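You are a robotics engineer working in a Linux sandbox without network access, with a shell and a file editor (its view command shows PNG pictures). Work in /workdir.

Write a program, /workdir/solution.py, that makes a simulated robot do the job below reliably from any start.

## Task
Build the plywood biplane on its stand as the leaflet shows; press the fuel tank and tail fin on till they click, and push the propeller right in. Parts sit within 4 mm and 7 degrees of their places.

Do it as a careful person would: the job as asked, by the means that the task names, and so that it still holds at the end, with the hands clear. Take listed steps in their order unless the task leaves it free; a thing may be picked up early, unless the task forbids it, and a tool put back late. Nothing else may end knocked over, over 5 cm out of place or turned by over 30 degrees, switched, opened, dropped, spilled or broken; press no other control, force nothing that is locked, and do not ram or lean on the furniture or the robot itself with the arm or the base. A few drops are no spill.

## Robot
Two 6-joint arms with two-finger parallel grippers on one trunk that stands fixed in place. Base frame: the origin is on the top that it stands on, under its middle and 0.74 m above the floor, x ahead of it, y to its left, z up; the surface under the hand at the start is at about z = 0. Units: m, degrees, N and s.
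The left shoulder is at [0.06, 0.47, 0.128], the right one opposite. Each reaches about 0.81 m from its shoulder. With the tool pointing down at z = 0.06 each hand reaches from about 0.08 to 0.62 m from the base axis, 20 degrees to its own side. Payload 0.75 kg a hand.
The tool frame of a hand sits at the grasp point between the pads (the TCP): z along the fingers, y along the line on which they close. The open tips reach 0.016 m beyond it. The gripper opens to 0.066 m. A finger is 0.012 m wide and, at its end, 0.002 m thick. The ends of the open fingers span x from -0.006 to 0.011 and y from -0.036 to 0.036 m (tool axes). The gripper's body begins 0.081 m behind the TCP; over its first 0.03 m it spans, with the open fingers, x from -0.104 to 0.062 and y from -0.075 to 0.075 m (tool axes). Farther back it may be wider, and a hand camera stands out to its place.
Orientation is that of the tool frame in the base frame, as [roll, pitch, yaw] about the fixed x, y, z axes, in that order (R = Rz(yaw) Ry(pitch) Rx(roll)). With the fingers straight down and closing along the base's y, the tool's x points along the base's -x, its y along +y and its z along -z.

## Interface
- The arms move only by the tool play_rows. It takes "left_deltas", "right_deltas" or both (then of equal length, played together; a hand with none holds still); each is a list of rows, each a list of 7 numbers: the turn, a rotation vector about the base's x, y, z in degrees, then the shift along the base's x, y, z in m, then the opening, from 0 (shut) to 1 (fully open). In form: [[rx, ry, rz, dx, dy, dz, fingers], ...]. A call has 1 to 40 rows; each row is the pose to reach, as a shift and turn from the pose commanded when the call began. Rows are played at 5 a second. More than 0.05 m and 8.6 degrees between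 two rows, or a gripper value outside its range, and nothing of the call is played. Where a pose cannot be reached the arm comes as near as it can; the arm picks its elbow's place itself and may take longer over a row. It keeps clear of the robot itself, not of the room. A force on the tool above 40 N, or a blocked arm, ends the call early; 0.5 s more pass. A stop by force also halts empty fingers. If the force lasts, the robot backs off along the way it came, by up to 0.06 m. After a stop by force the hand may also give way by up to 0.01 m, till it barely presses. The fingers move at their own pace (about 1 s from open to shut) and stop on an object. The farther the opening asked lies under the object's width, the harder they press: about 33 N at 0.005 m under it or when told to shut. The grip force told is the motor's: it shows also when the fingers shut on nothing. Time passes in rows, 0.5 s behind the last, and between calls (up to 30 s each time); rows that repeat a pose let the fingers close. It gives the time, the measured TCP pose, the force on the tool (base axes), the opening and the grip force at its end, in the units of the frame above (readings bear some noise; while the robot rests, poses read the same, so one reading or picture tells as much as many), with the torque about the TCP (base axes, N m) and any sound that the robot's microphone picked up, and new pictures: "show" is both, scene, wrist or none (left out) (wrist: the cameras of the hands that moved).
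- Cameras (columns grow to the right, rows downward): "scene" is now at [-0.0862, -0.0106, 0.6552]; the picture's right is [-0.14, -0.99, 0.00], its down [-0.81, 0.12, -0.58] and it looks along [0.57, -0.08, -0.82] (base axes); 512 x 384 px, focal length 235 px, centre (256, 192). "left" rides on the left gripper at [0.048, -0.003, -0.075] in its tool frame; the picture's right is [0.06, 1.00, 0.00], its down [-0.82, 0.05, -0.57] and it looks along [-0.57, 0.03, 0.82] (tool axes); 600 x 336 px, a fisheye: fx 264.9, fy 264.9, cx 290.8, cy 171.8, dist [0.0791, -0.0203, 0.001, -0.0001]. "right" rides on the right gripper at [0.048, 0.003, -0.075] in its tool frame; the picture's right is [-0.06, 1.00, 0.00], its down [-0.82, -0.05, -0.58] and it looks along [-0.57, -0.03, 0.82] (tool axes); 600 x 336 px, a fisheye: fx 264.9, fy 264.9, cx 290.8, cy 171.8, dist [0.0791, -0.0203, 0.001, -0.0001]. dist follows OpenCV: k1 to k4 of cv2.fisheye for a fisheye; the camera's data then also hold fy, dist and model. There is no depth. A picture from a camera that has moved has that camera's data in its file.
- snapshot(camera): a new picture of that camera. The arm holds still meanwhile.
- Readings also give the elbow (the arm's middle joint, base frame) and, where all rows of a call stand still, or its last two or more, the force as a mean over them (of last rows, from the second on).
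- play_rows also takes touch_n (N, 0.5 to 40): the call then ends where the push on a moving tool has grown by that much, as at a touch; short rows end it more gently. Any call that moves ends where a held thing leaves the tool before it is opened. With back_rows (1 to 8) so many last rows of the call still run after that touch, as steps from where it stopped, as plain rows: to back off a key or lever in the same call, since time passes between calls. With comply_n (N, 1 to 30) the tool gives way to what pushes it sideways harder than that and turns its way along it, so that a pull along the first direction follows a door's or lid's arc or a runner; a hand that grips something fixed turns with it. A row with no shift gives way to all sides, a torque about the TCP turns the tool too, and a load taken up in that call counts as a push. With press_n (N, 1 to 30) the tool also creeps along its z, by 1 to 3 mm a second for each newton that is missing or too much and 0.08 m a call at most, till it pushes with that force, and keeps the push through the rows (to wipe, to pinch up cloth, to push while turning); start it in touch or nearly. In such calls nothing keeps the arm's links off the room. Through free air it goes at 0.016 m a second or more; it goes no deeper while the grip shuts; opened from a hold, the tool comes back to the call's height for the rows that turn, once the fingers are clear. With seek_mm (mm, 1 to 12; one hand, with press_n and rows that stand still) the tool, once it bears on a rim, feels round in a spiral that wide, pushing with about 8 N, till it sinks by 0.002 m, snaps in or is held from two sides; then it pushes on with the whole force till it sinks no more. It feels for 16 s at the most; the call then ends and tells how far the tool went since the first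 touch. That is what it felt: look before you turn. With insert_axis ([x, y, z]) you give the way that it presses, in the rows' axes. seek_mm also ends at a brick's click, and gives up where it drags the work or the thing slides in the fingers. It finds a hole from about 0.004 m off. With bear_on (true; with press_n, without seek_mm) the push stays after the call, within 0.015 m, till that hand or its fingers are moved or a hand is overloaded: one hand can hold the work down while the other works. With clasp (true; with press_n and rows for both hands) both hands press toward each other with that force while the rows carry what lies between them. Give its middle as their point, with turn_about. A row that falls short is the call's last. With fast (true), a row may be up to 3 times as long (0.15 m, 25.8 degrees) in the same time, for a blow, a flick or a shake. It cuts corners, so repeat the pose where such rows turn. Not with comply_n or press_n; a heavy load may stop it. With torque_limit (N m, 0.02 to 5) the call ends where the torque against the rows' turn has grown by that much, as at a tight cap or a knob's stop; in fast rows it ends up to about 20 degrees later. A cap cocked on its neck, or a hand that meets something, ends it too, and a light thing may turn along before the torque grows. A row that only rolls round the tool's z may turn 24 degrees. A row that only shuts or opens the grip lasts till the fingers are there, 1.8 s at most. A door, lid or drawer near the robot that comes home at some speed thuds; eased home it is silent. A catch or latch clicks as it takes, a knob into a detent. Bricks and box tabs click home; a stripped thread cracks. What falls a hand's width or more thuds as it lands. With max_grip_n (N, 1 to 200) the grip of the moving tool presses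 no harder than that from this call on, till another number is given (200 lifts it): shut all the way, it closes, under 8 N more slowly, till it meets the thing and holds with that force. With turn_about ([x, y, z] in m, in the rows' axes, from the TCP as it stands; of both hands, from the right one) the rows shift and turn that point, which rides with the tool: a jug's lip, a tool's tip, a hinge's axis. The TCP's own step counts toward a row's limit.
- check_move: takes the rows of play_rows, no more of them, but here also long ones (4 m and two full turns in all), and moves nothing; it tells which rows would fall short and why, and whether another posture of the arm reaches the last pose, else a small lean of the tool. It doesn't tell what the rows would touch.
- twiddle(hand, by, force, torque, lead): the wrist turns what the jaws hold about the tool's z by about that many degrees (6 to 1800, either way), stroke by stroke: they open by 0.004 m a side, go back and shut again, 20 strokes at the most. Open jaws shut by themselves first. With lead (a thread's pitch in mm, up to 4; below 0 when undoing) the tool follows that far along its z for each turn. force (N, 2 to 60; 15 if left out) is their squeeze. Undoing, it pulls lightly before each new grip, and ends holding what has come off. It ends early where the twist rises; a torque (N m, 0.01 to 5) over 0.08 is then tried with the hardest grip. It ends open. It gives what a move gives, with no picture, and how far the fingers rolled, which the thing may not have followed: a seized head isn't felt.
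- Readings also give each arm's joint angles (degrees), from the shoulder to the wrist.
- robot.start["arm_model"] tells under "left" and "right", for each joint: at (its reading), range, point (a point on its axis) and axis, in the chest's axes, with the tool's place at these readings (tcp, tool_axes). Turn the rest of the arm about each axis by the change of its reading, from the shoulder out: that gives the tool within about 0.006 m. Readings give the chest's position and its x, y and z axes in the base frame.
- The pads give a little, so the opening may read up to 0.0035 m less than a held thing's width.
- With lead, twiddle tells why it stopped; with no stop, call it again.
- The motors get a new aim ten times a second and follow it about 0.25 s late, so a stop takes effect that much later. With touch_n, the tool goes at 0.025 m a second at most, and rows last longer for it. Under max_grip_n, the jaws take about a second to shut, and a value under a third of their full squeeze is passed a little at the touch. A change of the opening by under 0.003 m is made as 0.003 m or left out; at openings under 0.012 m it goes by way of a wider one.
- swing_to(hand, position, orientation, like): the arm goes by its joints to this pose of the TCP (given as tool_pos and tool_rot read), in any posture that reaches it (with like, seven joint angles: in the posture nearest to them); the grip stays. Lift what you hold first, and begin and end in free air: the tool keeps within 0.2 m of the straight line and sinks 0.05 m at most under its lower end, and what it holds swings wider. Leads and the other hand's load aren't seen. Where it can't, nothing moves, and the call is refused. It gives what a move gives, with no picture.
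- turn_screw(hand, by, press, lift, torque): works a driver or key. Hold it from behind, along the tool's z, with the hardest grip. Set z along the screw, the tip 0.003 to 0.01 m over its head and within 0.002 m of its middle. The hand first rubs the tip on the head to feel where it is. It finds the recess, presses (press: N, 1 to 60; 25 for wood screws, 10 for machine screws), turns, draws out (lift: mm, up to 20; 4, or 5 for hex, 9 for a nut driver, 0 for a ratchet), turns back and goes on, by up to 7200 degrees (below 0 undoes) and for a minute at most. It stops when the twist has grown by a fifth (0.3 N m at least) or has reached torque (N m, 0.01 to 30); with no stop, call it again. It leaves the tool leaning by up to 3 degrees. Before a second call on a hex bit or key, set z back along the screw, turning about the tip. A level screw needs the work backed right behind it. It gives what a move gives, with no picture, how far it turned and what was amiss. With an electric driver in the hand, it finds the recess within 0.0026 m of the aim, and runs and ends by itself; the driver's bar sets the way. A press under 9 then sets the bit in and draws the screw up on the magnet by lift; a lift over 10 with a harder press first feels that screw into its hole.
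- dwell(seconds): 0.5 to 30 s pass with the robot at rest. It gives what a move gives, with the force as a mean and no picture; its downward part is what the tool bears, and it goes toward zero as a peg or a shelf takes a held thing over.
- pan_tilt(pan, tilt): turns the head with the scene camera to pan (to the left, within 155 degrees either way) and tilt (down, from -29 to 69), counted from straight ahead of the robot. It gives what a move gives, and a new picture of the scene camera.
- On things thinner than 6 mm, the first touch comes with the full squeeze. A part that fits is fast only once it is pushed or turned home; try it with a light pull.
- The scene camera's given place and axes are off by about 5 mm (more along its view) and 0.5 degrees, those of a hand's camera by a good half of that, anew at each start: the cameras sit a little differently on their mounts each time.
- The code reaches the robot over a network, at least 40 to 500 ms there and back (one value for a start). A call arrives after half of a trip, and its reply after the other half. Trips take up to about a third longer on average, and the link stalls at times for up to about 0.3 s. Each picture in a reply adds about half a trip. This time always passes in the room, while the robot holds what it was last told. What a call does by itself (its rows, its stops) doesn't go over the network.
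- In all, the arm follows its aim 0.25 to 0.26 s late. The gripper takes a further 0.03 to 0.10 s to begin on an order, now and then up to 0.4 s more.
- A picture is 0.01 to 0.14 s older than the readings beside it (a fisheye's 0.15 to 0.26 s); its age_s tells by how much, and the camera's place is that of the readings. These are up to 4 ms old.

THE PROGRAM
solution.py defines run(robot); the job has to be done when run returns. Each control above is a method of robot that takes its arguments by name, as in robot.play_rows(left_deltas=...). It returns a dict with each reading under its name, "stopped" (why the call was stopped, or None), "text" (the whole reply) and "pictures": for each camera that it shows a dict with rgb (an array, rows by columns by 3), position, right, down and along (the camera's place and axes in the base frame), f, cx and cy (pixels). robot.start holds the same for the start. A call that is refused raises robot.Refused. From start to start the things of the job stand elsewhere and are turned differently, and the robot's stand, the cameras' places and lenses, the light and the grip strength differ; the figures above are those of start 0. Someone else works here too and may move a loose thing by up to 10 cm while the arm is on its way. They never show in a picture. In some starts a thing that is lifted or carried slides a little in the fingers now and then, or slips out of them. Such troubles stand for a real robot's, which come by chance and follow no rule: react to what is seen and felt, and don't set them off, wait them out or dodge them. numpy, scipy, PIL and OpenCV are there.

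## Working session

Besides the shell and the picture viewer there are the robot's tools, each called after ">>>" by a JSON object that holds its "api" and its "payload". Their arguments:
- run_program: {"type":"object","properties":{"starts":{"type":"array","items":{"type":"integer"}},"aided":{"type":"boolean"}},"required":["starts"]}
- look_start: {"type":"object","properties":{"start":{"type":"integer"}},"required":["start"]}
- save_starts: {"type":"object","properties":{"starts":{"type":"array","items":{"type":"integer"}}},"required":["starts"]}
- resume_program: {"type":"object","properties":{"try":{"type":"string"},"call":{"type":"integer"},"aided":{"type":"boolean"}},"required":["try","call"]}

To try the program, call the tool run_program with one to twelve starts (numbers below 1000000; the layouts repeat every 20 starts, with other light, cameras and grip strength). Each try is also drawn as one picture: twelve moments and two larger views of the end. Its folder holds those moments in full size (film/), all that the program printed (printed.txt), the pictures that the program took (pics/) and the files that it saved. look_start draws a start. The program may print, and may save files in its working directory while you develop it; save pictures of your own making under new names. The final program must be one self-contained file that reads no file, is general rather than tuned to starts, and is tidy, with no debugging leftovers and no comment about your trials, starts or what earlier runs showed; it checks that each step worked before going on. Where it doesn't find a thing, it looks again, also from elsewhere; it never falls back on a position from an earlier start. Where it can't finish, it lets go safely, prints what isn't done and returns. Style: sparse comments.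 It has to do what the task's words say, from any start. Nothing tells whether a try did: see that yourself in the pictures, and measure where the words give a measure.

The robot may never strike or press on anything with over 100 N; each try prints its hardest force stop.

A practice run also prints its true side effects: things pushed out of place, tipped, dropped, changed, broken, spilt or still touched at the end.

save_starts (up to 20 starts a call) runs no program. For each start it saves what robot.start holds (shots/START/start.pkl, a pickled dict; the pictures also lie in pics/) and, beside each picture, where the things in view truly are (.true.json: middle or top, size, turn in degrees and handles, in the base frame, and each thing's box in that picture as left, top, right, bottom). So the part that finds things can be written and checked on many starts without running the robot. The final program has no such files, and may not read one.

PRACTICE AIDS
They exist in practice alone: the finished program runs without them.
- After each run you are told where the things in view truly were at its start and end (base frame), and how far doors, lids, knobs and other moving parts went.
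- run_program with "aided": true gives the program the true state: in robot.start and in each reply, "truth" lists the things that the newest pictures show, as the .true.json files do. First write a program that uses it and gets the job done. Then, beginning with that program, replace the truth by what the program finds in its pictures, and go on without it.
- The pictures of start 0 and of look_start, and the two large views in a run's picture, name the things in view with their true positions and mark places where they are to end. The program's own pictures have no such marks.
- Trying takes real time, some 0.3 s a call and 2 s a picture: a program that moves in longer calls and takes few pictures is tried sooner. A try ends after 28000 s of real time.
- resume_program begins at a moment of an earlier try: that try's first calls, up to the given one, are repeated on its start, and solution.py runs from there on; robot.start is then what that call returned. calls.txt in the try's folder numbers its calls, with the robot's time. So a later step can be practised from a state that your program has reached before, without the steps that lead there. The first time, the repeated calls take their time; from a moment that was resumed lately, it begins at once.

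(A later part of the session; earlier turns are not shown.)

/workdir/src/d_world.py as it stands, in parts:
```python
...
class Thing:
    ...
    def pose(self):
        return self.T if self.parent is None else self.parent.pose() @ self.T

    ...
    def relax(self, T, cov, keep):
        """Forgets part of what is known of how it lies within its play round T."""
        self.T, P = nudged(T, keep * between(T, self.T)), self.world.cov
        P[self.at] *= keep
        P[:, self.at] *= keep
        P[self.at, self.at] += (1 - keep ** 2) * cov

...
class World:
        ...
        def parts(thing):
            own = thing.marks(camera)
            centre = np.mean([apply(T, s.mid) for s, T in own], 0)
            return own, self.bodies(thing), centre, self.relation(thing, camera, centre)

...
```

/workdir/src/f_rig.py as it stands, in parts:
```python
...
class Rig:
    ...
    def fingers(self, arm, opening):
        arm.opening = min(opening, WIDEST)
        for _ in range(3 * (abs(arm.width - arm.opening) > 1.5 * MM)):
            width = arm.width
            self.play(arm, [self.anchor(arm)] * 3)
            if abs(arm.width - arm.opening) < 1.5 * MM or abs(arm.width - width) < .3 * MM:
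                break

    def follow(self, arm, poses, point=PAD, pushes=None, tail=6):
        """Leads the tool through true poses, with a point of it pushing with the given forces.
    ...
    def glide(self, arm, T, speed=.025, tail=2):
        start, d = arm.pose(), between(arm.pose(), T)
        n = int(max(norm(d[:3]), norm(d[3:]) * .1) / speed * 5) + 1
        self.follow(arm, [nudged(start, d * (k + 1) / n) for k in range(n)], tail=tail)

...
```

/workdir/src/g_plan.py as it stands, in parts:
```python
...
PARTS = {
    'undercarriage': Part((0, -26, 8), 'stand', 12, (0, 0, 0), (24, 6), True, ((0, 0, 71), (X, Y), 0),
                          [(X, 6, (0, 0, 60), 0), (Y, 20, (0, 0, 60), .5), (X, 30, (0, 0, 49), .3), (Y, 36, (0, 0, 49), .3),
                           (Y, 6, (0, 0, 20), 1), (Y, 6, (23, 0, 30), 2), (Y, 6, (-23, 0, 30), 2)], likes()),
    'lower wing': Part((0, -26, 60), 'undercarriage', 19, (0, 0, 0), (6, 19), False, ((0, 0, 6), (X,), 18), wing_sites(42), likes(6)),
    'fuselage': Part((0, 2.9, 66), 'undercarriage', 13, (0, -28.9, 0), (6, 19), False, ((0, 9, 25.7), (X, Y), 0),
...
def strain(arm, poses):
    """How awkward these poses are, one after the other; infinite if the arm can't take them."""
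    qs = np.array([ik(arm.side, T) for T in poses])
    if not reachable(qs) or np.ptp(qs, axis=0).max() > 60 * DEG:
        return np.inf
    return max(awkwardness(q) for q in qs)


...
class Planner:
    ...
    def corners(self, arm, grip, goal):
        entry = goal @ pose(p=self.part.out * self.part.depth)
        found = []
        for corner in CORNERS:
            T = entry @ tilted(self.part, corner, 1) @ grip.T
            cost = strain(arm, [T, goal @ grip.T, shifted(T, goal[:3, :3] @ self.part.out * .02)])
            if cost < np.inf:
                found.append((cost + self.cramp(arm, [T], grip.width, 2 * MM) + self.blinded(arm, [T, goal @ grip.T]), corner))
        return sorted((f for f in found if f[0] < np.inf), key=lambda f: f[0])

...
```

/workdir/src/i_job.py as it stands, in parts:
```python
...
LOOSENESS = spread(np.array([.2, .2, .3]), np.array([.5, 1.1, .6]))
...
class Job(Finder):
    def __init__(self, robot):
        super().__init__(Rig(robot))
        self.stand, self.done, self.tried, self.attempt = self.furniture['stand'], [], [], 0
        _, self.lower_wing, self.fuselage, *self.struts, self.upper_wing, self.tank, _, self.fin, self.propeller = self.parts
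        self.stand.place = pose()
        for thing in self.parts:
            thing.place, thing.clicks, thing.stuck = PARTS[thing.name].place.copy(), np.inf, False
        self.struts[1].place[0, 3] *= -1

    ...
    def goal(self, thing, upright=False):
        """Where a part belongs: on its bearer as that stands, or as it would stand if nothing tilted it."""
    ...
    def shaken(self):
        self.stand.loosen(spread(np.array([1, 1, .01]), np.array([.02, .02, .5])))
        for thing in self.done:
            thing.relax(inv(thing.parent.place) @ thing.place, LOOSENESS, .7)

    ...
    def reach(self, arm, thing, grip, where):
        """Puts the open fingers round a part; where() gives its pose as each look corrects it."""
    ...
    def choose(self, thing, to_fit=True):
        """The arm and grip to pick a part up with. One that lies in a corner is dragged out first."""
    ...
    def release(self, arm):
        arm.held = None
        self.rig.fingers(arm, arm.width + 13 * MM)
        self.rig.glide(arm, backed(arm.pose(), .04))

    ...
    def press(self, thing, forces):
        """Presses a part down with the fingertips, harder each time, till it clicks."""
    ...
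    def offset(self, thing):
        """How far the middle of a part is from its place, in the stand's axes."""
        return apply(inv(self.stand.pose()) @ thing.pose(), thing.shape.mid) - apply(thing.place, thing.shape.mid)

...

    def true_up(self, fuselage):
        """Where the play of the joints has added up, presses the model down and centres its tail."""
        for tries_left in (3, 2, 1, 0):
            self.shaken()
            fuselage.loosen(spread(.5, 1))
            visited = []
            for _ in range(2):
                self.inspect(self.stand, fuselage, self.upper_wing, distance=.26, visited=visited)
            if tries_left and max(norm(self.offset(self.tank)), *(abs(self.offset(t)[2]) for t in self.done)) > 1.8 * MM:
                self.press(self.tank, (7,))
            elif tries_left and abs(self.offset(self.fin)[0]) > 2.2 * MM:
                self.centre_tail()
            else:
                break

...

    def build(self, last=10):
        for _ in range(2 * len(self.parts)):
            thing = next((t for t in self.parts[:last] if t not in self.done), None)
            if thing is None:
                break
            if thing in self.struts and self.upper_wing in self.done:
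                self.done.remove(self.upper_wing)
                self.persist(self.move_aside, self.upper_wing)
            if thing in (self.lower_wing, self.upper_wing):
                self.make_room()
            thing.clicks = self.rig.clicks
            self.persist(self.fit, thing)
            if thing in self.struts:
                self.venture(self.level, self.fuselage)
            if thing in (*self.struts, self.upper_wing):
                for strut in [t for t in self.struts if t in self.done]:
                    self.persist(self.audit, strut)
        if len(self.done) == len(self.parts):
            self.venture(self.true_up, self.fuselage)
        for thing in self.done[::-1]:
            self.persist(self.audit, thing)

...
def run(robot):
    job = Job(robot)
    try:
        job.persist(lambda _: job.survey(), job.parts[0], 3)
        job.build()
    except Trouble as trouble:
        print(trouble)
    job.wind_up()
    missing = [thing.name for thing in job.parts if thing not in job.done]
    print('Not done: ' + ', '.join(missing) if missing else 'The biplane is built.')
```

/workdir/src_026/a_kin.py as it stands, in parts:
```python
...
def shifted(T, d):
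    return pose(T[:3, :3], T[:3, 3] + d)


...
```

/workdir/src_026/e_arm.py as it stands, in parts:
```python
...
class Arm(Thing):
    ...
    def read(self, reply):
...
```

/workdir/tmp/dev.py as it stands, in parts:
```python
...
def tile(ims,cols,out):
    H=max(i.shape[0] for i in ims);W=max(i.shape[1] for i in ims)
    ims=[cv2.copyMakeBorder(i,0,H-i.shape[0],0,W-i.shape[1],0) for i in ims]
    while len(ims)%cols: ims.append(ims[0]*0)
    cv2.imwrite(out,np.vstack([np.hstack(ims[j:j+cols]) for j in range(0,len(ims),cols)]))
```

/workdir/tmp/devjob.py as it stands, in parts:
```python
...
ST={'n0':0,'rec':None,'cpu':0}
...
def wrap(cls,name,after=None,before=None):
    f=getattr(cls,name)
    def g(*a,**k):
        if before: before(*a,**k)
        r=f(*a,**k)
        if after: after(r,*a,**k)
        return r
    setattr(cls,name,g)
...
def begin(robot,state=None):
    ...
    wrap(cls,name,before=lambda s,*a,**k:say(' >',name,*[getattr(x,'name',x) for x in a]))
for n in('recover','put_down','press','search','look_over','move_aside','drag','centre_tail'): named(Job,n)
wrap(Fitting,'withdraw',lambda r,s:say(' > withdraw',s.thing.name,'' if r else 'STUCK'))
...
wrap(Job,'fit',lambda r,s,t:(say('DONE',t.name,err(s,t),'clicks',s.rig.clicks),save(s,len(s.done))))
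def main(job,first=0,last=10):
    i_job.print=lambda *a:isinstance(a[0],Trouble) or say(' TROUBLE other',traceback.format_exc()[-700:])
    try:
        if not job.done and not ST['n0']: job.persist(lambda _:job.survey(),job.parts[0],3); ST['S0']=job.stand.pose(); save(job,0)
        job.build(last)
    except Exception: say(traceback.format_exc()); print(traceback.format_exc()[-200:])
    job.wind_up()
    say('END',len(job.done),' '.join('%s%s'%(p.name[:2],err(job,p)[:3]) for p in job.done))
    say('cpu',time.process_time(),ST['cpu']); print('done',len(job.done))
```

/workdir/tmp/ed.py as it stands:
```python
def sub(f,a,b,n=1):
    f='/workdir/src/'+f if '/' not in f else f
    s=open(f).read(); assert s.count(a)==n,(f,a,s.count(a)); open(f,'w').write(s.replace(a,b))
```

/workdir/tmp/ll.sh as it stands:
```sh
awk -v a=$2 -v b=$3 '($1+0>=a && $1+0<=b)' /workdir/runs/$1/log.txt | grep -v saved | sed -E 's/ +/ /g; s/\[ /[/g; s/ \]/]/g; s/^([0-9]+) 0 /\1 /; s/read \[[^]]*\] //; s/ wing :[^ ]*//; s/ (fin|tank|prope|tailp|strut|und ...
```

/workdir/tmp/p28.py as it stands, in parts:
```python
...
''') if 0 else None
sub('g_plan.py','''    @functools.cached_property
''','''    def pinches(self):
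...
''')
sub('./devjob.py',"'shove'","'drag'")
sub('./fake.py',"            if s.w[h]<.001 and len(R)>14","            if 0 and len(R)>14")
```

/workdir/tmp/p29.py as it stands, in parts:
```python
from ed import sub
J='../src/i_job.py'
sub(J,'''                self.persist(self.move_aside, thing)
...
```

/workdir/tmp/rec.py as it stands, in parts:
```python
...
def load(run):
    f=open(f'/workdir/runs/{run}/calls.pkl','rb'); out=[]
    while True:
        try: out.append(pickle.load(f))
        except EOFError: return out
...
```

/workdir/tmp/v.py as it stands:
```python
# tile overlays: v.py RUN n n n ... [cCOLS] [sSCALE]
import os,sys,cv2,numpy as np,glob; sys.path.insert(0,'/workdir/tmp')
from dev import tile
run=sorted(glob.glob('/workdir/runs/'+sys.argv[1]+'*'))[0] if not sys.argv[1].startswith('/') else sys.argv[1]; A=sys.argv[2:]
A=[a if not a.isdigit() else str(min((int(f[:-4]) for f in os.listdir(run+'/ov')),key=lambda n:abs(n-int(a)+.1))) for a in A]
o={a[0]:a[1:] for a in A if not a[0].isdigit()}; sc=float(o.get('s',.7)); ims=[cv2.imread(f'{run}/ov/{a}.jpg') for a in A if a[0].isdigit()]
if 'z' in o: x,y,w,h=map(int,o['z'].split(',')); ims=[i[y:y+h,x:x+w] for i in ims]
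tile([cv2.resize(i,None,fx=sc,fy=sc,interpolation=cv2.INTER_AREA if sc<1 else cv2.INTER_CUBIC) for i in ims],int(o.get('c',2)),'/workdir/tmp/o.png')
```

>>> {"api": "resume_program", "payload": {"try": "026_start33", "call": 70}}

```text
start 33: the program ran to its end; ended at 404 s after 118 calls; force stops 0; side effects: none; picture: runs/029_start33/film.png
truly, at the start (base frame, m): biplane stand middle [0.297, -0.028, 0.041], turned 56.0 degrees; undercarriage middle [0.091, -0.233, 0.036], turned -2.0 degrees; lower wing middle [0.275, 0.259, 0.028], turned -84.0 degrees; fuselage middle [0.295, -0.169, 0.035], turned 88.0 degrees; wing strut middle [0.258, -0.365, 0.036], turned -85.0 degrees; wing strut middle [0.262, -0.403, 0.036], turned -85.0 degrees; upper wing middle [0.347, 0.266, 0.028], turned -84.0 degrees; tailplane middle [0.197, 0.323, 0.028], turned -84.0 degrees; propeller middle [0.281, -0.438, 0.043], turned 5.0 degrees; fuel tank middle [0.131, 0.131, 0.007], turned -84.0 degrees; tail fin middle [0.276, 0.114, 0.006], turned 35.0 degrees; biplane leaflet middle [0.562, -0.054, 0.133], turned -92.0 degrees; wing parts board middle [0.28, 0.259, 0.013], turned -84.0 degrees; fuselage parts board middle [0.303, -0.345, 0.025], turned -85.0 degrees
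truly, at the end (base frame, m): biplane stand middle [0.297, -0.028, 0.041], turned 55.0 degrees; undercarriage middle [0.318, -0.044, 0.044], turned 55.0 degrees; lower wing middle [0.318, -0.044, 0.063], turned -125.0 degrees; fuselage middle [0.295, -0.169, 0.035], turned 88.0 degrees; wing strut middle [0.258, -0.365, 0.036], turned -85.0 degrees; wing strut middle [0.262, -0.403, 0.036], turned -85.0 degrees; upper wing middle [0.347, 0.268, 0.028], turned -84.0 degrees; tailplane middle [0.197, 0.325, 0.028], turned -84.0 degrees; propeller middle [0.281, -0.438, 0.043], turned 5.0 degrees; fuel tank middle [0.131, 0.131, 0.007], turned -84.0 degrees; tail fin middle [0.469, 0.231, 0.006], turned 41.0 degrees; fuselage parts board middle [0.303, -0.345, 0.025], turned -85.0 degrees; wing parts board middle [0.28, 0.262, 0.013], turned -84.0 degrees; biplane leaflet middle [0.562, -0.054, 0.133], turned -92.0 degrees
done 2
```

```bash
cd /workdir; for r in 027_start25 028_start29 029_start33; do echo == $r; grep -E "TROUBLE|DONE| > |offsets|END|!!|identify" runs/$r/log.txt | sed -E 's/ +/ /g; s/\[ /[/g' | cut -c1-190; done; python3 tmp/v.py 027_start25 467 470 480 485 s.62 c2
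```

```text
== 027_start25
467 0 offsets st[-0.8 2.9 -0.2] up[-1.6 3.4 3.1] ta[-1.8 3.3 3.3] ta[-0.5 2.7 0.7] fi[-1.4 2.9 0.9] pr[-0.8 2.1 3.7]
472 0 offsets st[-1. 3.1 -0.5] up[-2. 3.8 2.9] ta[-2.1 3.6 3.2] ta[-0.9 3. 0.6] fi[-1.8 3.5 0.8] pr[-0.9 2.1 3.7]
472 0 > press tank (7,)
487 0 offsets st[-1. 2.7 -0.3] up[-1.9 3.7 3. ] ta[-2. 3.9 3.4] ta[-0.8 3.1 0.8] fi[-1.7 3.6 1.1] pr[-1. 2.5 4. ]
490 0 offsets st[-0.8 3.3 -0.1] up[-2.1 3.8 3. ] ta[-2.2 3.7 3. ] ta[-0.7 3.2 0.6] fi[-1.6 3.7 0.9] pr[-1.2 2.6 4. ]
490 0 > press tank (7,)
506 0 offsets st[-0.5 3.1 -0.2] up[-2. 3.9 3.1] ta[-2.1 4.1 3.5] ta[-1. 3.4 0.7] fi[-1.6 3.8 0.9] pr[-1.1 2.7 4.2]
509 0 offsets st[-0.4 3.3 -0.1] up[-2. 3.8 3. ] ta[-2.1 4. 3. ] ta[-0.9 3.3 0.5] fi[-1.6 3.7 0.8] pr[-1.2 2.6 4.1]
509 0 > press tank (7,)
526 0 offsets st[-0.5 3.1 0.7] up[-3. 3.9 2.7] ta[-3.2 4.1 3. ] ta[-1.3 3.4 0.2] fi[-2.2 3.7 0.4] pr[-2.2 2.8 3.9]
529 0 offsets st[-0.6 3.4 -0.1] up[-2.2 4. 3. ] ta[-2.3 4.1 3.1] ta[-1. 3.3 0.5] fi[-1.6 3.9 0.8] pr[-1.4 2.8 4.2]
539 1220 END 10 un[-0.1 1.6 0.1] lo[-0.1 2.6 -0. ] fu[-1.1 3.4 2.1] st[-0.6 5. 0. ] st[-0.7 3.2 -0.2] up[-1.8 4.2 3. ] ta[-2.1 4.2 3.1] ta[-1. 3.3 0.4] fi[-1.7 3.7 0.7] pr[-0.9 2. 3.9]
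== 028_start29
554 0 offsets st[0. 1.6 0. ] up[-0.1 0.4 -0.1] ta[-0.2 0.1 0.2] ta[3.3 0.1 -0.2] fi[3.6 0.1 0.1] pr[-1.9 -0.2 -0.7]
559 0 offsets st[-0.1 1.5 -0. ] up[-0.2 0.2 -0. ] ta[-0.4 -0.1 0.3] ta[3. -0. 0.] fi[3.3 -0. 0.1] pr[-2. -0.3 -0.5]
559 0 > centre_tail
572 0 offsets st[-0.4 1. -0.3] up[-0.5 0.4 -0.2] ta[-0.3 0.3 0.2] ta[-1.3 0.3 0.6] fi[-1.4 0.1 0.8] pr[0.1 0.1 -0.7]
575 0 offsets st[-0.5 0.9 -0.6] up[-0.4 0.4 -0.4] ta[-0.3 0.3 -0. ] ta[-1.2 0.2 0.2] fi[-1.3 0.1 0.3] pr[-0.1 -0.3 -0.7]
584 1354 END 10 un[-0.1 0.3 -0.3] lo[-0.2 0.5 -0.4] fu[-0.5 0.3 -0.1] st[-0. -0.1 -0.4] st[0. 1. -0.4] up[0. 0.5 -0.4] ta[-0.1 0.4 0.1] ta[-1.2 0.2 0.4] fi[-1.3 0.1 0.6] pr[0.1 -0.5 -0.5]
== 029_start33
70 164 > move_aside fin
74 0 > drag fin
91 0 identify fin True [348. 93. 7.] [0.99 0.07 -0.12]
106 0 > put_down left
139 0 > withdraw lower wing 
154 0 > withdraw lower wing 
167 0 > withdraw lower wing 
184 0 DONE lower wing [0. -0.2 0.1 -0.1 -0. -0. ] clicks 0
188 404 END 2 un[-0.2 -0.2 -0. ] lo[-0.1 -0. 0.4]
```

View /workdir/tmp/o.png

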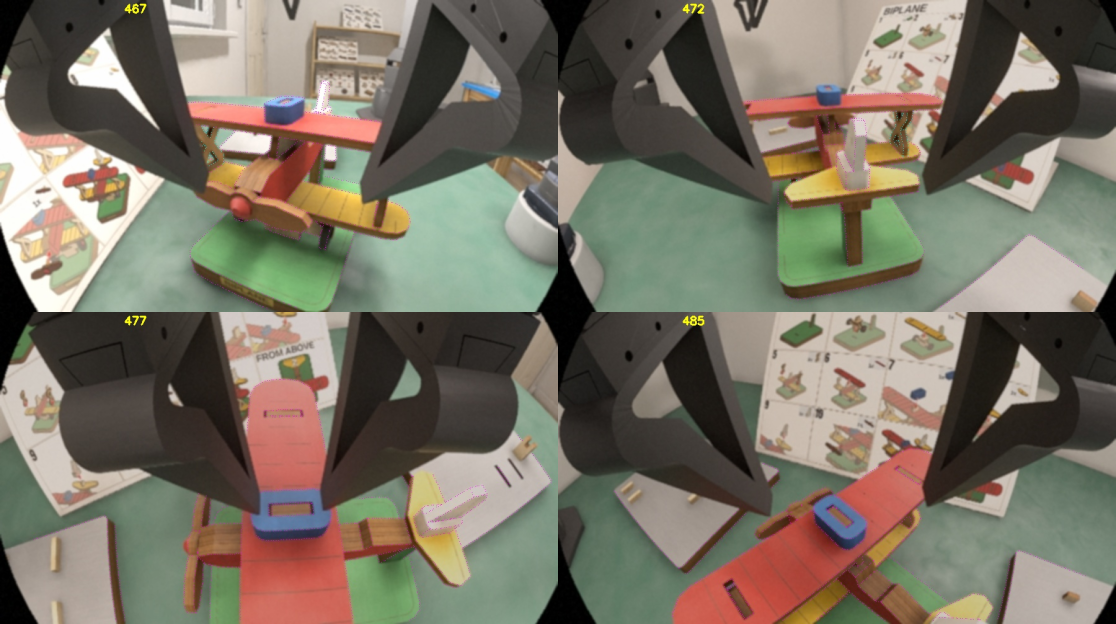

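```bash
cd /workdir; ls runs/027_start25/ov | tr '\n' ' '; tail -22 runs/027_start25/log.txt | grep -E "audit|misfit" | cut -c1-120; OMP_NUM_THREADS=1 python3 - <<'E'
import sys; sys.path[:0]=['/workdir/src','/workdir/tmp']
from rec import *
from dev import *
C=load('027_start25'); ims=[]
for k,box in ((3,(170,80,450,240)),(8,(170,70,450,230))):
    im=np.asarray(list(C[k][2]['pictures'].values())[0]['rgb'])[::-1,::-1,::-1]
    ims.append(cv2.resize((255*(im[box[1]:box[3],box[0]:box[2]]/255.)**.75).astype(np.uint8),None,fx=3.6,fy=3.6,interpolation=cv2.INTER_CUBIC))
tile(ims,1,'tmp/o.png')
E
```

```text
467.jpg 472.jpg 474.jpg 477.jpg 485.jpg 487.jpg 490.jpg 493.jpg 496.jpg 504.jpg 506.jpg 509.jpg 512.jpg 515.jpg 523.jpg 526.jpg 529.jpg 531.jpg 533.jpg 535.jpg 538.jpg 529 0  audit propeller [-1.4  2.8  4.2 -1.  -2.3 -0.9]
529 0  audit fin [-1.6  3.9  0.8 -1.5 -1.9  0.1]
529 0  audit tailplane [-1.   3.3  0.5 -1.4 -1.4 -0.6]
531 0    misfit tank [0.1 0.2 0.5 0.1]
531 0  audit tank [-2.2  4.2  3.1 -1.9 -1.7 -0.1]
531 0  audit upper wing [-1.9  4.2  3.1 -1.6 -2.  -0.5]
533 0    misfit strut [ 0.1 -0.1  1.2  0.3]
533 0  audit strut [-0.8  3.3 -0.2 -2.9 -1.1  0.8]
535 0    misfit strut [0.2 0.2 1.5 0.7]
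535 0  audit strut [-0.7  5.   0.  -3.4 -1.  -0.2]
535 0  audit fuselage [-1.1  3.4  2.2 -1.5 -1.9 -0.1]
535 0  audit lower wing [-0.2  2.5 -0.1 -2.6  0.   0.4]
538 0    misfit undercarriage [0.3 0.1 2.3 0.2]
538 0  audit undercarriage [-0.1  1.6  0.1 -2.3  0.1  0.2]
```

View /workdir/tmp/o.png

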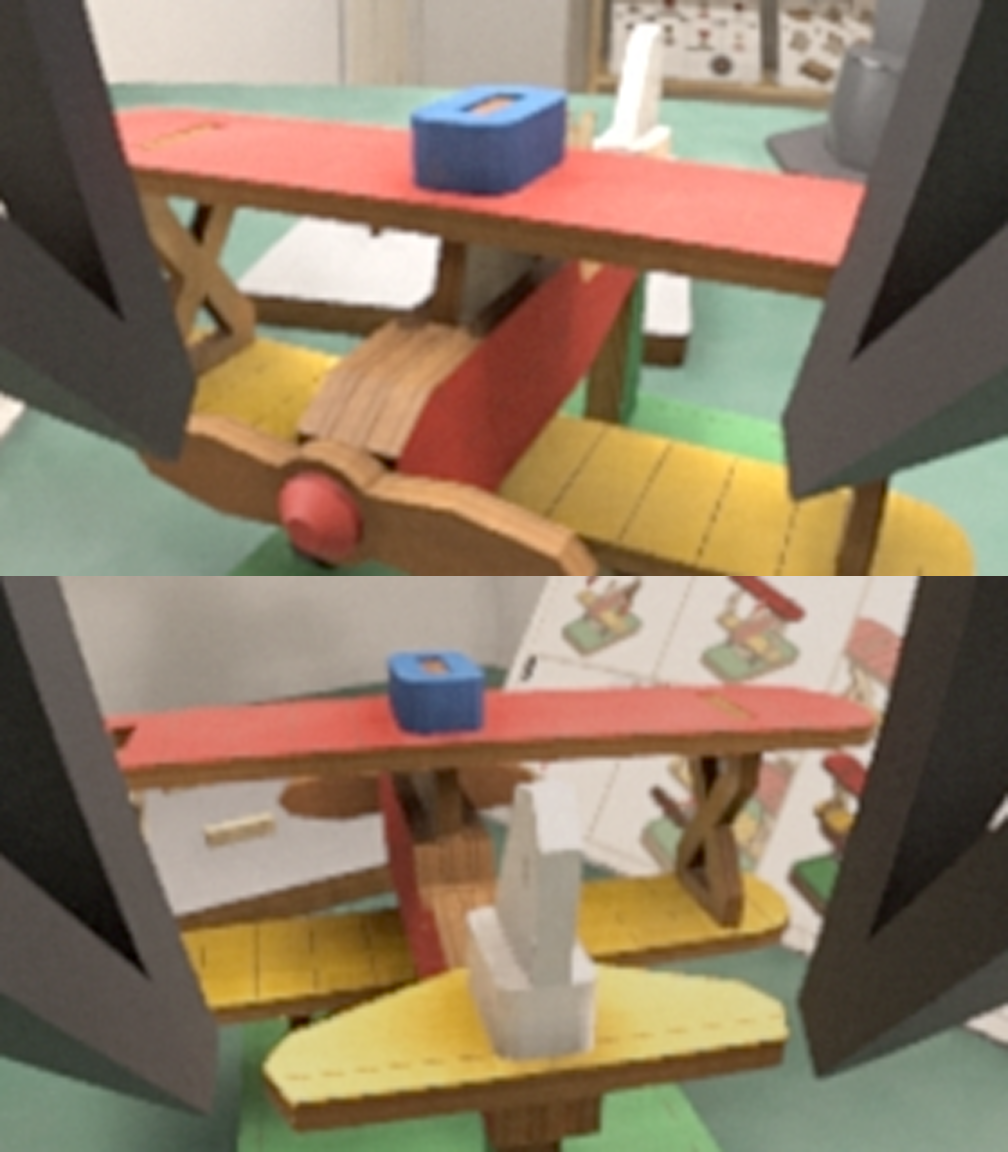

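```bash
cd /workdir; grep DONE runs/026_start25/log.txt | sed -n 6,10p; W=150 bash tmp/ll.sh 029_start33 125 184 | grep -E "stage|plan|>" | grep -v " 14\. "; grep -c "> withdraw" runs/026*/log.txt | tr '\n' ' '; grep -h "> withdraw" runs/026*/log.txt | cut -d' ' -f5- | sort | uniq -c
```

```text
219 0 DONE upper wing [ 0.3 -0.1 -0.2  0.3  0.2  0.3] clicks 0
263 0 DONE tank [ 0.5 -0.3  0.4 -0.2  0.3  0.2] clicks 1
312 0 DONE tailplane [ 3.4 -0.4  0.3 -0.3  0.1 -2. ] clicks 1
360 0 DONE fin [ 3.8  0.2  1.4  0.2  0.  -2.1] clicks 2
464 0 DONE propeller [-0.9  2.4  3.6 -0.7 -2.  -0.8] clicks 2
126 plan lower wing 0.7 [('left', 42, [1.0, -0.0, 3.0], [0.3, 0.0, -1.0])]
132 stage [2.6 2.6 4. 1. 0. 0. 0.] seen [3.6 2.1 3.8] rot [-0. 0. -0.] S [295.6 -26.]
135 stage [-0.6 -0.6 -1. 1. -0.2 -0.2 -2.] seen [1.1 -1. 0.7] rot [0.1 1.3 0.4] S [295.4 -25.5]
137 stage [-2.5 -0.6 -1. 1. -0.2 -0.2 -2.] seen [0.7 -3.6 0.6] rot [-0.5 -0.4 0.1] S [295.3 -25.3]
139 stage [0 0 10 0 0 0 0] seen [-0.4 0.3 10.8] rot [-0.4 -0.2 -0.2] S [295.1 -25.3]
139 > withdraw lower wing 
143 stage [-2.6 2.6 4. 1. 0. 0. 0.] seen [-2.3 2.5 1.2] rot [-0. -0.2 -0.1] S [295.4 -25.]
146 stage [0.6 -0.6 -1. 1. 0.2 -0.2 -2.] seen [-3. 1.7 -0.6] rot [-0.1 -0.1 -0.5] S [295.6 -24.9]
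148 stage [2.6 -2.6 -1. 1. 0.2 -0.2 -2.] seen [-1.1 0.2 -0.1] rot [0. 0.1 -0.5] S [296.1 -25.1]
150 stage [4.5 -3.6 -1. 1. 0.2 -0.2 -2.] seen [-1.1 -1.7 -0.1] rot [-0. 0.3 -0.3] S [295.1 -24.8]
152 stage [6.3 -3.6 -1. 1. 0.2 -0.2 -2.] seen [-0.9 -0.2 -0.4] rot [-0.4 -0.6 0.3] S [295.7 -25.]
154 stage [0 0 10 0 0 0 0] seen [-1.8 1.2 10.7] rot [0.1 -0. -0.9] S [295.3 -25.3]
154 > withdraw lower wing 
158 stage [2.6 -2.6 4. 1. 0. 0. 0.] seen [2.5 -2. -0.7] rot [0.4 0.1 0.] S [295.4 -25.4]
161 stage [-0.6 0.6 -1. 1. -0.2 0.2 -2.] seen [2.2 -2.3 -1.3] rot [0. 0.1 0.2] S [295.4 -25.4]
163 stage [-2.6 2.6 -1. 1. -0.2 0.2 -2.] seen [1.7 -0.2 -0.7] rot [-0.3 -0.1 0.2] S [295.3 -25.5]
165 stage [-4.6 3.6 -1. 1. -0.2 0.2 -2.] seen [-0.4 3.7 -1.1] rot [0.4 -0.3 0.3] S [295.3 -25.5]
167 stage [0 0 10 0 0 0 0] seen [0.7 -0.3 7.6] rot [0.2 0. -0.1] S [295.6 -25.4]
167 > withdraw lower wing 
171 stage [2.6 2.6 4. 1. 0. 0. 0.] seen [1.8 4. 4.7] rot [0.2 -0. -0.1] S [295.6 -25.4]
173 stage [2.6 2.6 4. 1. 0. 0. 0.] seen [1.7 2.3 4.2] rot [-0.1 0.1 -0.1] S [295.6 -25.4]
176 stage [-0.6 -0.6 -1. 1. -0.2 -0.2 -2.] seen [0.5 1.9 -4.8] rot [0.6 -0.2 -0.] S [295.7 -25.5]
178 stage [0.2 0.9 -5.3 0. -0.1 -0.1 -2.] seen [0.3 0.1 -6.3] rot [1.8 -0.1 -0.4] S [295.5 -25.5]
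180 stage [0. 0. -19. 0. -0. -0. -2.5] seen [0.6 -0. -18.2] rot [0.1 0.2 -0.2] S [295.9 -25.5]
runs/026_start20/log.txt:0 runs/026_start21/log.txt:4 runs/026_start22/log.txt:1 runs/026_start23/log.txt:1 runs/026_start24/log.txt:2 runs/026_start25/log.txt:2 runs/026_start29/log.txt:1 runs/026_start30/log.txt:0 runs/026_start31/log.txt:2 runs/026_start33/log.txt:0 runs/026_start35/log.txt:2 runs/026_start36/log.txt:2       4 withdraw fin 
      1 withdraw lower wing 
      3 withdraw propeller 
      5 withdraw strut 
      2 withdraw tank 
      2 withdraw upper wing 
```

```bash
cd /workdir/tmp; cat > p30.py <<'E'
from ed import sub
J='../src/i_job.py'
sub(J,'''    def true_up(self, fuselage):
        """Where the play of the joints has added up, presses the model down and centres its tail."""
''','''    def reseat(self):
        """Lifts the model by its tank till the struts stand free, and lowers it squarely."""
        rig, tank = self.rig, self.tank
        arm, grip = self.choose(tank, False)
        self.reach(arm, tank, grip, tank.pose)
        rig.fingers(arm, 0)
        T = self.stand.pose() @ tank.place @ inv(tank.pose()) @ arm.pose()
        rig.glide(arm, shifted(T, 8.5 * MM * Z), speed=.005, tail=10)
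        rig.follow(arm, [shifted(T, h * MM * Z) for h in np.linspace(8, 0, 20)], pushes=np.outer(np.geomspace(.3, 3, 20), -Z))
        rig.glide(arm, arm.pose(), tail=6)
        self.release(arm)
        for thing in self.done:
            thing.relax(inv(thing.parent.place) @ thing.place, 2 * LOOSENESS, .3)

    def true_up(self, fuselage):
        """Sets the model square on its stand where the play of the joints has added up."""
''')
sub(J,"                self.press(self.tank, (7,))\n","                self.reseat()\n")
sub(J,"for tries_left in (3, 2, 1, 0):\n            self.shaken()","for tries_left in (5, 4, 3, 2, 1, 0):\n            self.shaken()")
sub(J,"*(abs(self.offset(t)[2]) for t in self.done)) > 1.8 * MM","*(abs(self.offset(t)[2]) for t in self.done)) > 2 * MM")
sub(J,"if thing not in job.done]\n    print","if thing not in job.done or norm(job.offset(thing)) > 4 * MM]\n    print")
sub('g_plan.py','''            cost = strain(arm, [T, goal @ grip.T, shifted(T, goal[:3, :3] @ self.part.out * .02)])
''','''            # Feeling upward for the hole in the nose would lift the model out of its joints.
            cost = strain(arm, [T, goal @ grip.T, shifted(T, goal[:3, :3] @ self.part.out * .02)]) + 3 * (self.part.mouth[2, :2] @ corner > .5)
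''')
sub('./devjob.py',"'centre_tail')","'centre_tail','reseat')")
E
python3 p30.py; cd ..; export OMP_NUM_THREADS=1; python3 - <<'E'
import sys; sys.path[:0]=['/workdir/src']
from i_job import *
p=PARTS['propeller']; print(p.mouth[:3,:3].round(1), p.male)
E
cat > solution.py <<'E'
import sys; sys.path[:0]=['/workdir/tmp']
from devjob import *
def run(robot):
    main(begin(robot,'026_start25/state_10.pkl'))
E
python3 tmp/fake.py 5 026_start25/state_10.pkl | tail -3;  grep -E "TROUBLE|DONE| > |offsets|END" /tmp/f5/log.txt | cut -c1-150 | tail
```

```text
[[ 1.  0.  0.]
 [ 0.  0. -1.]
 [ 0.  1.  0.]] True
done 10
553 0   offsets st[-1.   3.2 -0.5] up[-1.   2.7  5.6] ta[0.3 1.5 0.6] ta[-1.   2.6 -0.3] fi[-1.8  3.2  0.1] pr[0.8 1.3 1. ]
553 0  > reseat
553 0  TROUBLE no way to pick the tank up
553 0  > recover fuselage
556 0   offsets st[-0.7  2.7 -0.1] up[-0.4  1.7  3.8] ta[0.7 0.8 0.4] ta[0.8 1.8 0.1] fi[0.2 2.3 0.2] pr[0.9 0.7 0.7]
559 0   offsets st[-1.1  2.7 -0.6] up[-1.6  3.5  2.6] ta[0.2 1.1 0.5] ta[-1.   2.4 -0.2] fi[-1.8  3.1  0.1] pr[-0.3  0.8  2.5]
559 0  > reseat
575 0   offsets st[-0.8  3.  -0.5] up[-2.7  1.8  1.7] ta[-2.5  1.2  0.5] ta[-0.7  2.2  0. ] fi[-1.1  2.9  0.1] pr[-2.7  1.3  1.3]
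578 0   offsets st[-0.8  3.1 -0.5] up[9.1 2.  1.1] ta[-0.8  0.3 -0.2] ta[ 0.5  1.8 -0. ] fi[0.  2.6 0. ] pr[-1.   0.7  0.5]
589 301 END 10 un[-0.   1.3  0.3] lo[-0.3  2.4 -0.1] fu[-0.1  0.2  0. ] st[0.1 3.8 0. ] st[-1.2  3.4 -0.4] up[-1.9  3.7  2.7] ta[-0.   0.1 -0.1] ta[-0
```

>>> {"api": "resume_program", "payload": {"try": "026_start25", "call": 464}}

```text
start 25: the program ran to its end; ended at 1134 s after 41 calls; force stops 0; side effects: none; picture: runs/030_start25/film.png
truly, at the start (base frame, m): biplane stand middle [0.318, -0.022, 0.041], turned 159.0 degrees; undercarriage middle [0.301, -0.227, 0.04], turned -95.0 degrees; lower wing middle [0.341, 0.3, 0.028], turned -91.0 degrees; fuselage middle [0.396, -0.286, 0.051], turned 175.0 degrees; wing strut middle [0.296, -0.308, 0.036], turned -95.0 degrees; wing strut middle [0.292, -0.346, 0.036], turned -95.0 degrees; upper wing middle [0.414, 0.298, 0.028], turned -91.0 degrees; tailplane middle [0.271, 0.374, 0.028], turned -91.0 degrees; propeller middle [0.305, -0.384, 0.043], turned -5.0 degrees; fuel tank middle [0.274, 0.211, 0.023], turned -106.0 degrees; tail fin middle [0.362, 0.132, 0.006], turned -140.0 degrees; fuselage parts board middle [0.343, -0.297, 0.025], turned -95.0 degrees; wing parts board middle [0.346, 0.3, 0.013], turned -91.0 degrees; biplane leaflet middle [0.585, 0.051, 0.133], turned -86.0 degrees
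truly, at the end (base frame, m): biplane stand middle [0.315, -0.025, 0.041], turned 160.0 degrees; undercarriage middle [0.324, 0.0, 0.043], turned -20.0 degrees; lower wing middle [0.324, -0.001, 0.063], turned -20.0 degrees; fuselage middle [0.315, -0.027, 0.101], turned 160.0 degrees; wing strut middle [0.251, 0.026, 0.092], turned -20.0 degrees; wing strut middle [0.398, -0.027, 0.092], turned -20.0 degrees; upper wing middle [0.325, 0.0, 0.121], turned -20.0 degrees; tailplane middle [0.292, -0.092, 0.095], turned 161.0 degrees; propeller middle [0.341, 0.047, 0.086], turned -21.0 degrees; fuel tank middle [0.325, 0.0, 0.131], turned -20.0 degrees; tail fin middle [0.291, -0.093, 0.12], turned 160.0 degrees; fuselage parts board middle [0.341, -0.297, 0.025], turned -95.0 degrees; wing parts board middle [0.346, 0.3, 0.013], turned -91.0 degrees; biplane leaflet middle [0.585, 0.051, 0.133], turned -86.0 degrees
done 10
```

```bash
cd /workdir/tmp; cat > bundle.py <<'E'
import glob,re,sys
out=''
for f in sorted(glob.glob('/workdir/src/[a-i]_*.py')):
    s=open(f).read(); s=re.sub(r'^from [a-i]_\w+ import \*\n','',s); out+=('\n\n' if out else '')+s.rstrip('\n')+'\n'
open(sys.argv[1] if len(sys.argv)>1 else '/workdir/solution.py','w').write(out); print(len(out.split('\n')),'lines')
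E
python3 - <<'E'
from ed import sub
sub('i_job.py','def build(self, last=10):','def build(self):')
sub('i_job.py','self.parts[:last]','self.parts')
sub('./devjob.py','        job.build(last)\n','        ST["last"]=last; job.build()\n    except End: pass\n')
sub('./devjob.py',"def main(","""def stop(r,s,t):
    if ST['last']<10 and len(s.done)>=ST['last']: raise End
wrap(Job,'fit',stop); ST['last']=10
def main(""")
E
cat > dev_solution.py <<'E'
import sys; sys.path[:0]=['/workdir/tmp']
from devjob import *
def run(robot):
    main(begin(robot))
E
cd ..; cp tmp/dev_solution.py solution.py; python3 tmp/bundle.py /tmp/b.py; python3 -m pyflakes /tmp/b.py 2>&1 | head; export OMP_NUM_THREADS=1; python3 tmp/fake.py 6 | tail -3;  grep -E "TROUBLE|END" /tmp/f6/log.txt | cut -c1-150 | tail
```

```text
2170 lines
python3.13: No module named pyflakes
done 10
407 793 END 10 un[ 0.1  0.  -0. ] lo[0. 0. 0.] fu[-0.   0.1  0. ] st[0.  0.1 0.1] st[-0.1  0.2  0.1] up[-0.   0.1  0.1] ta[-0.   0.   0.1] ta[-0.   0.
```

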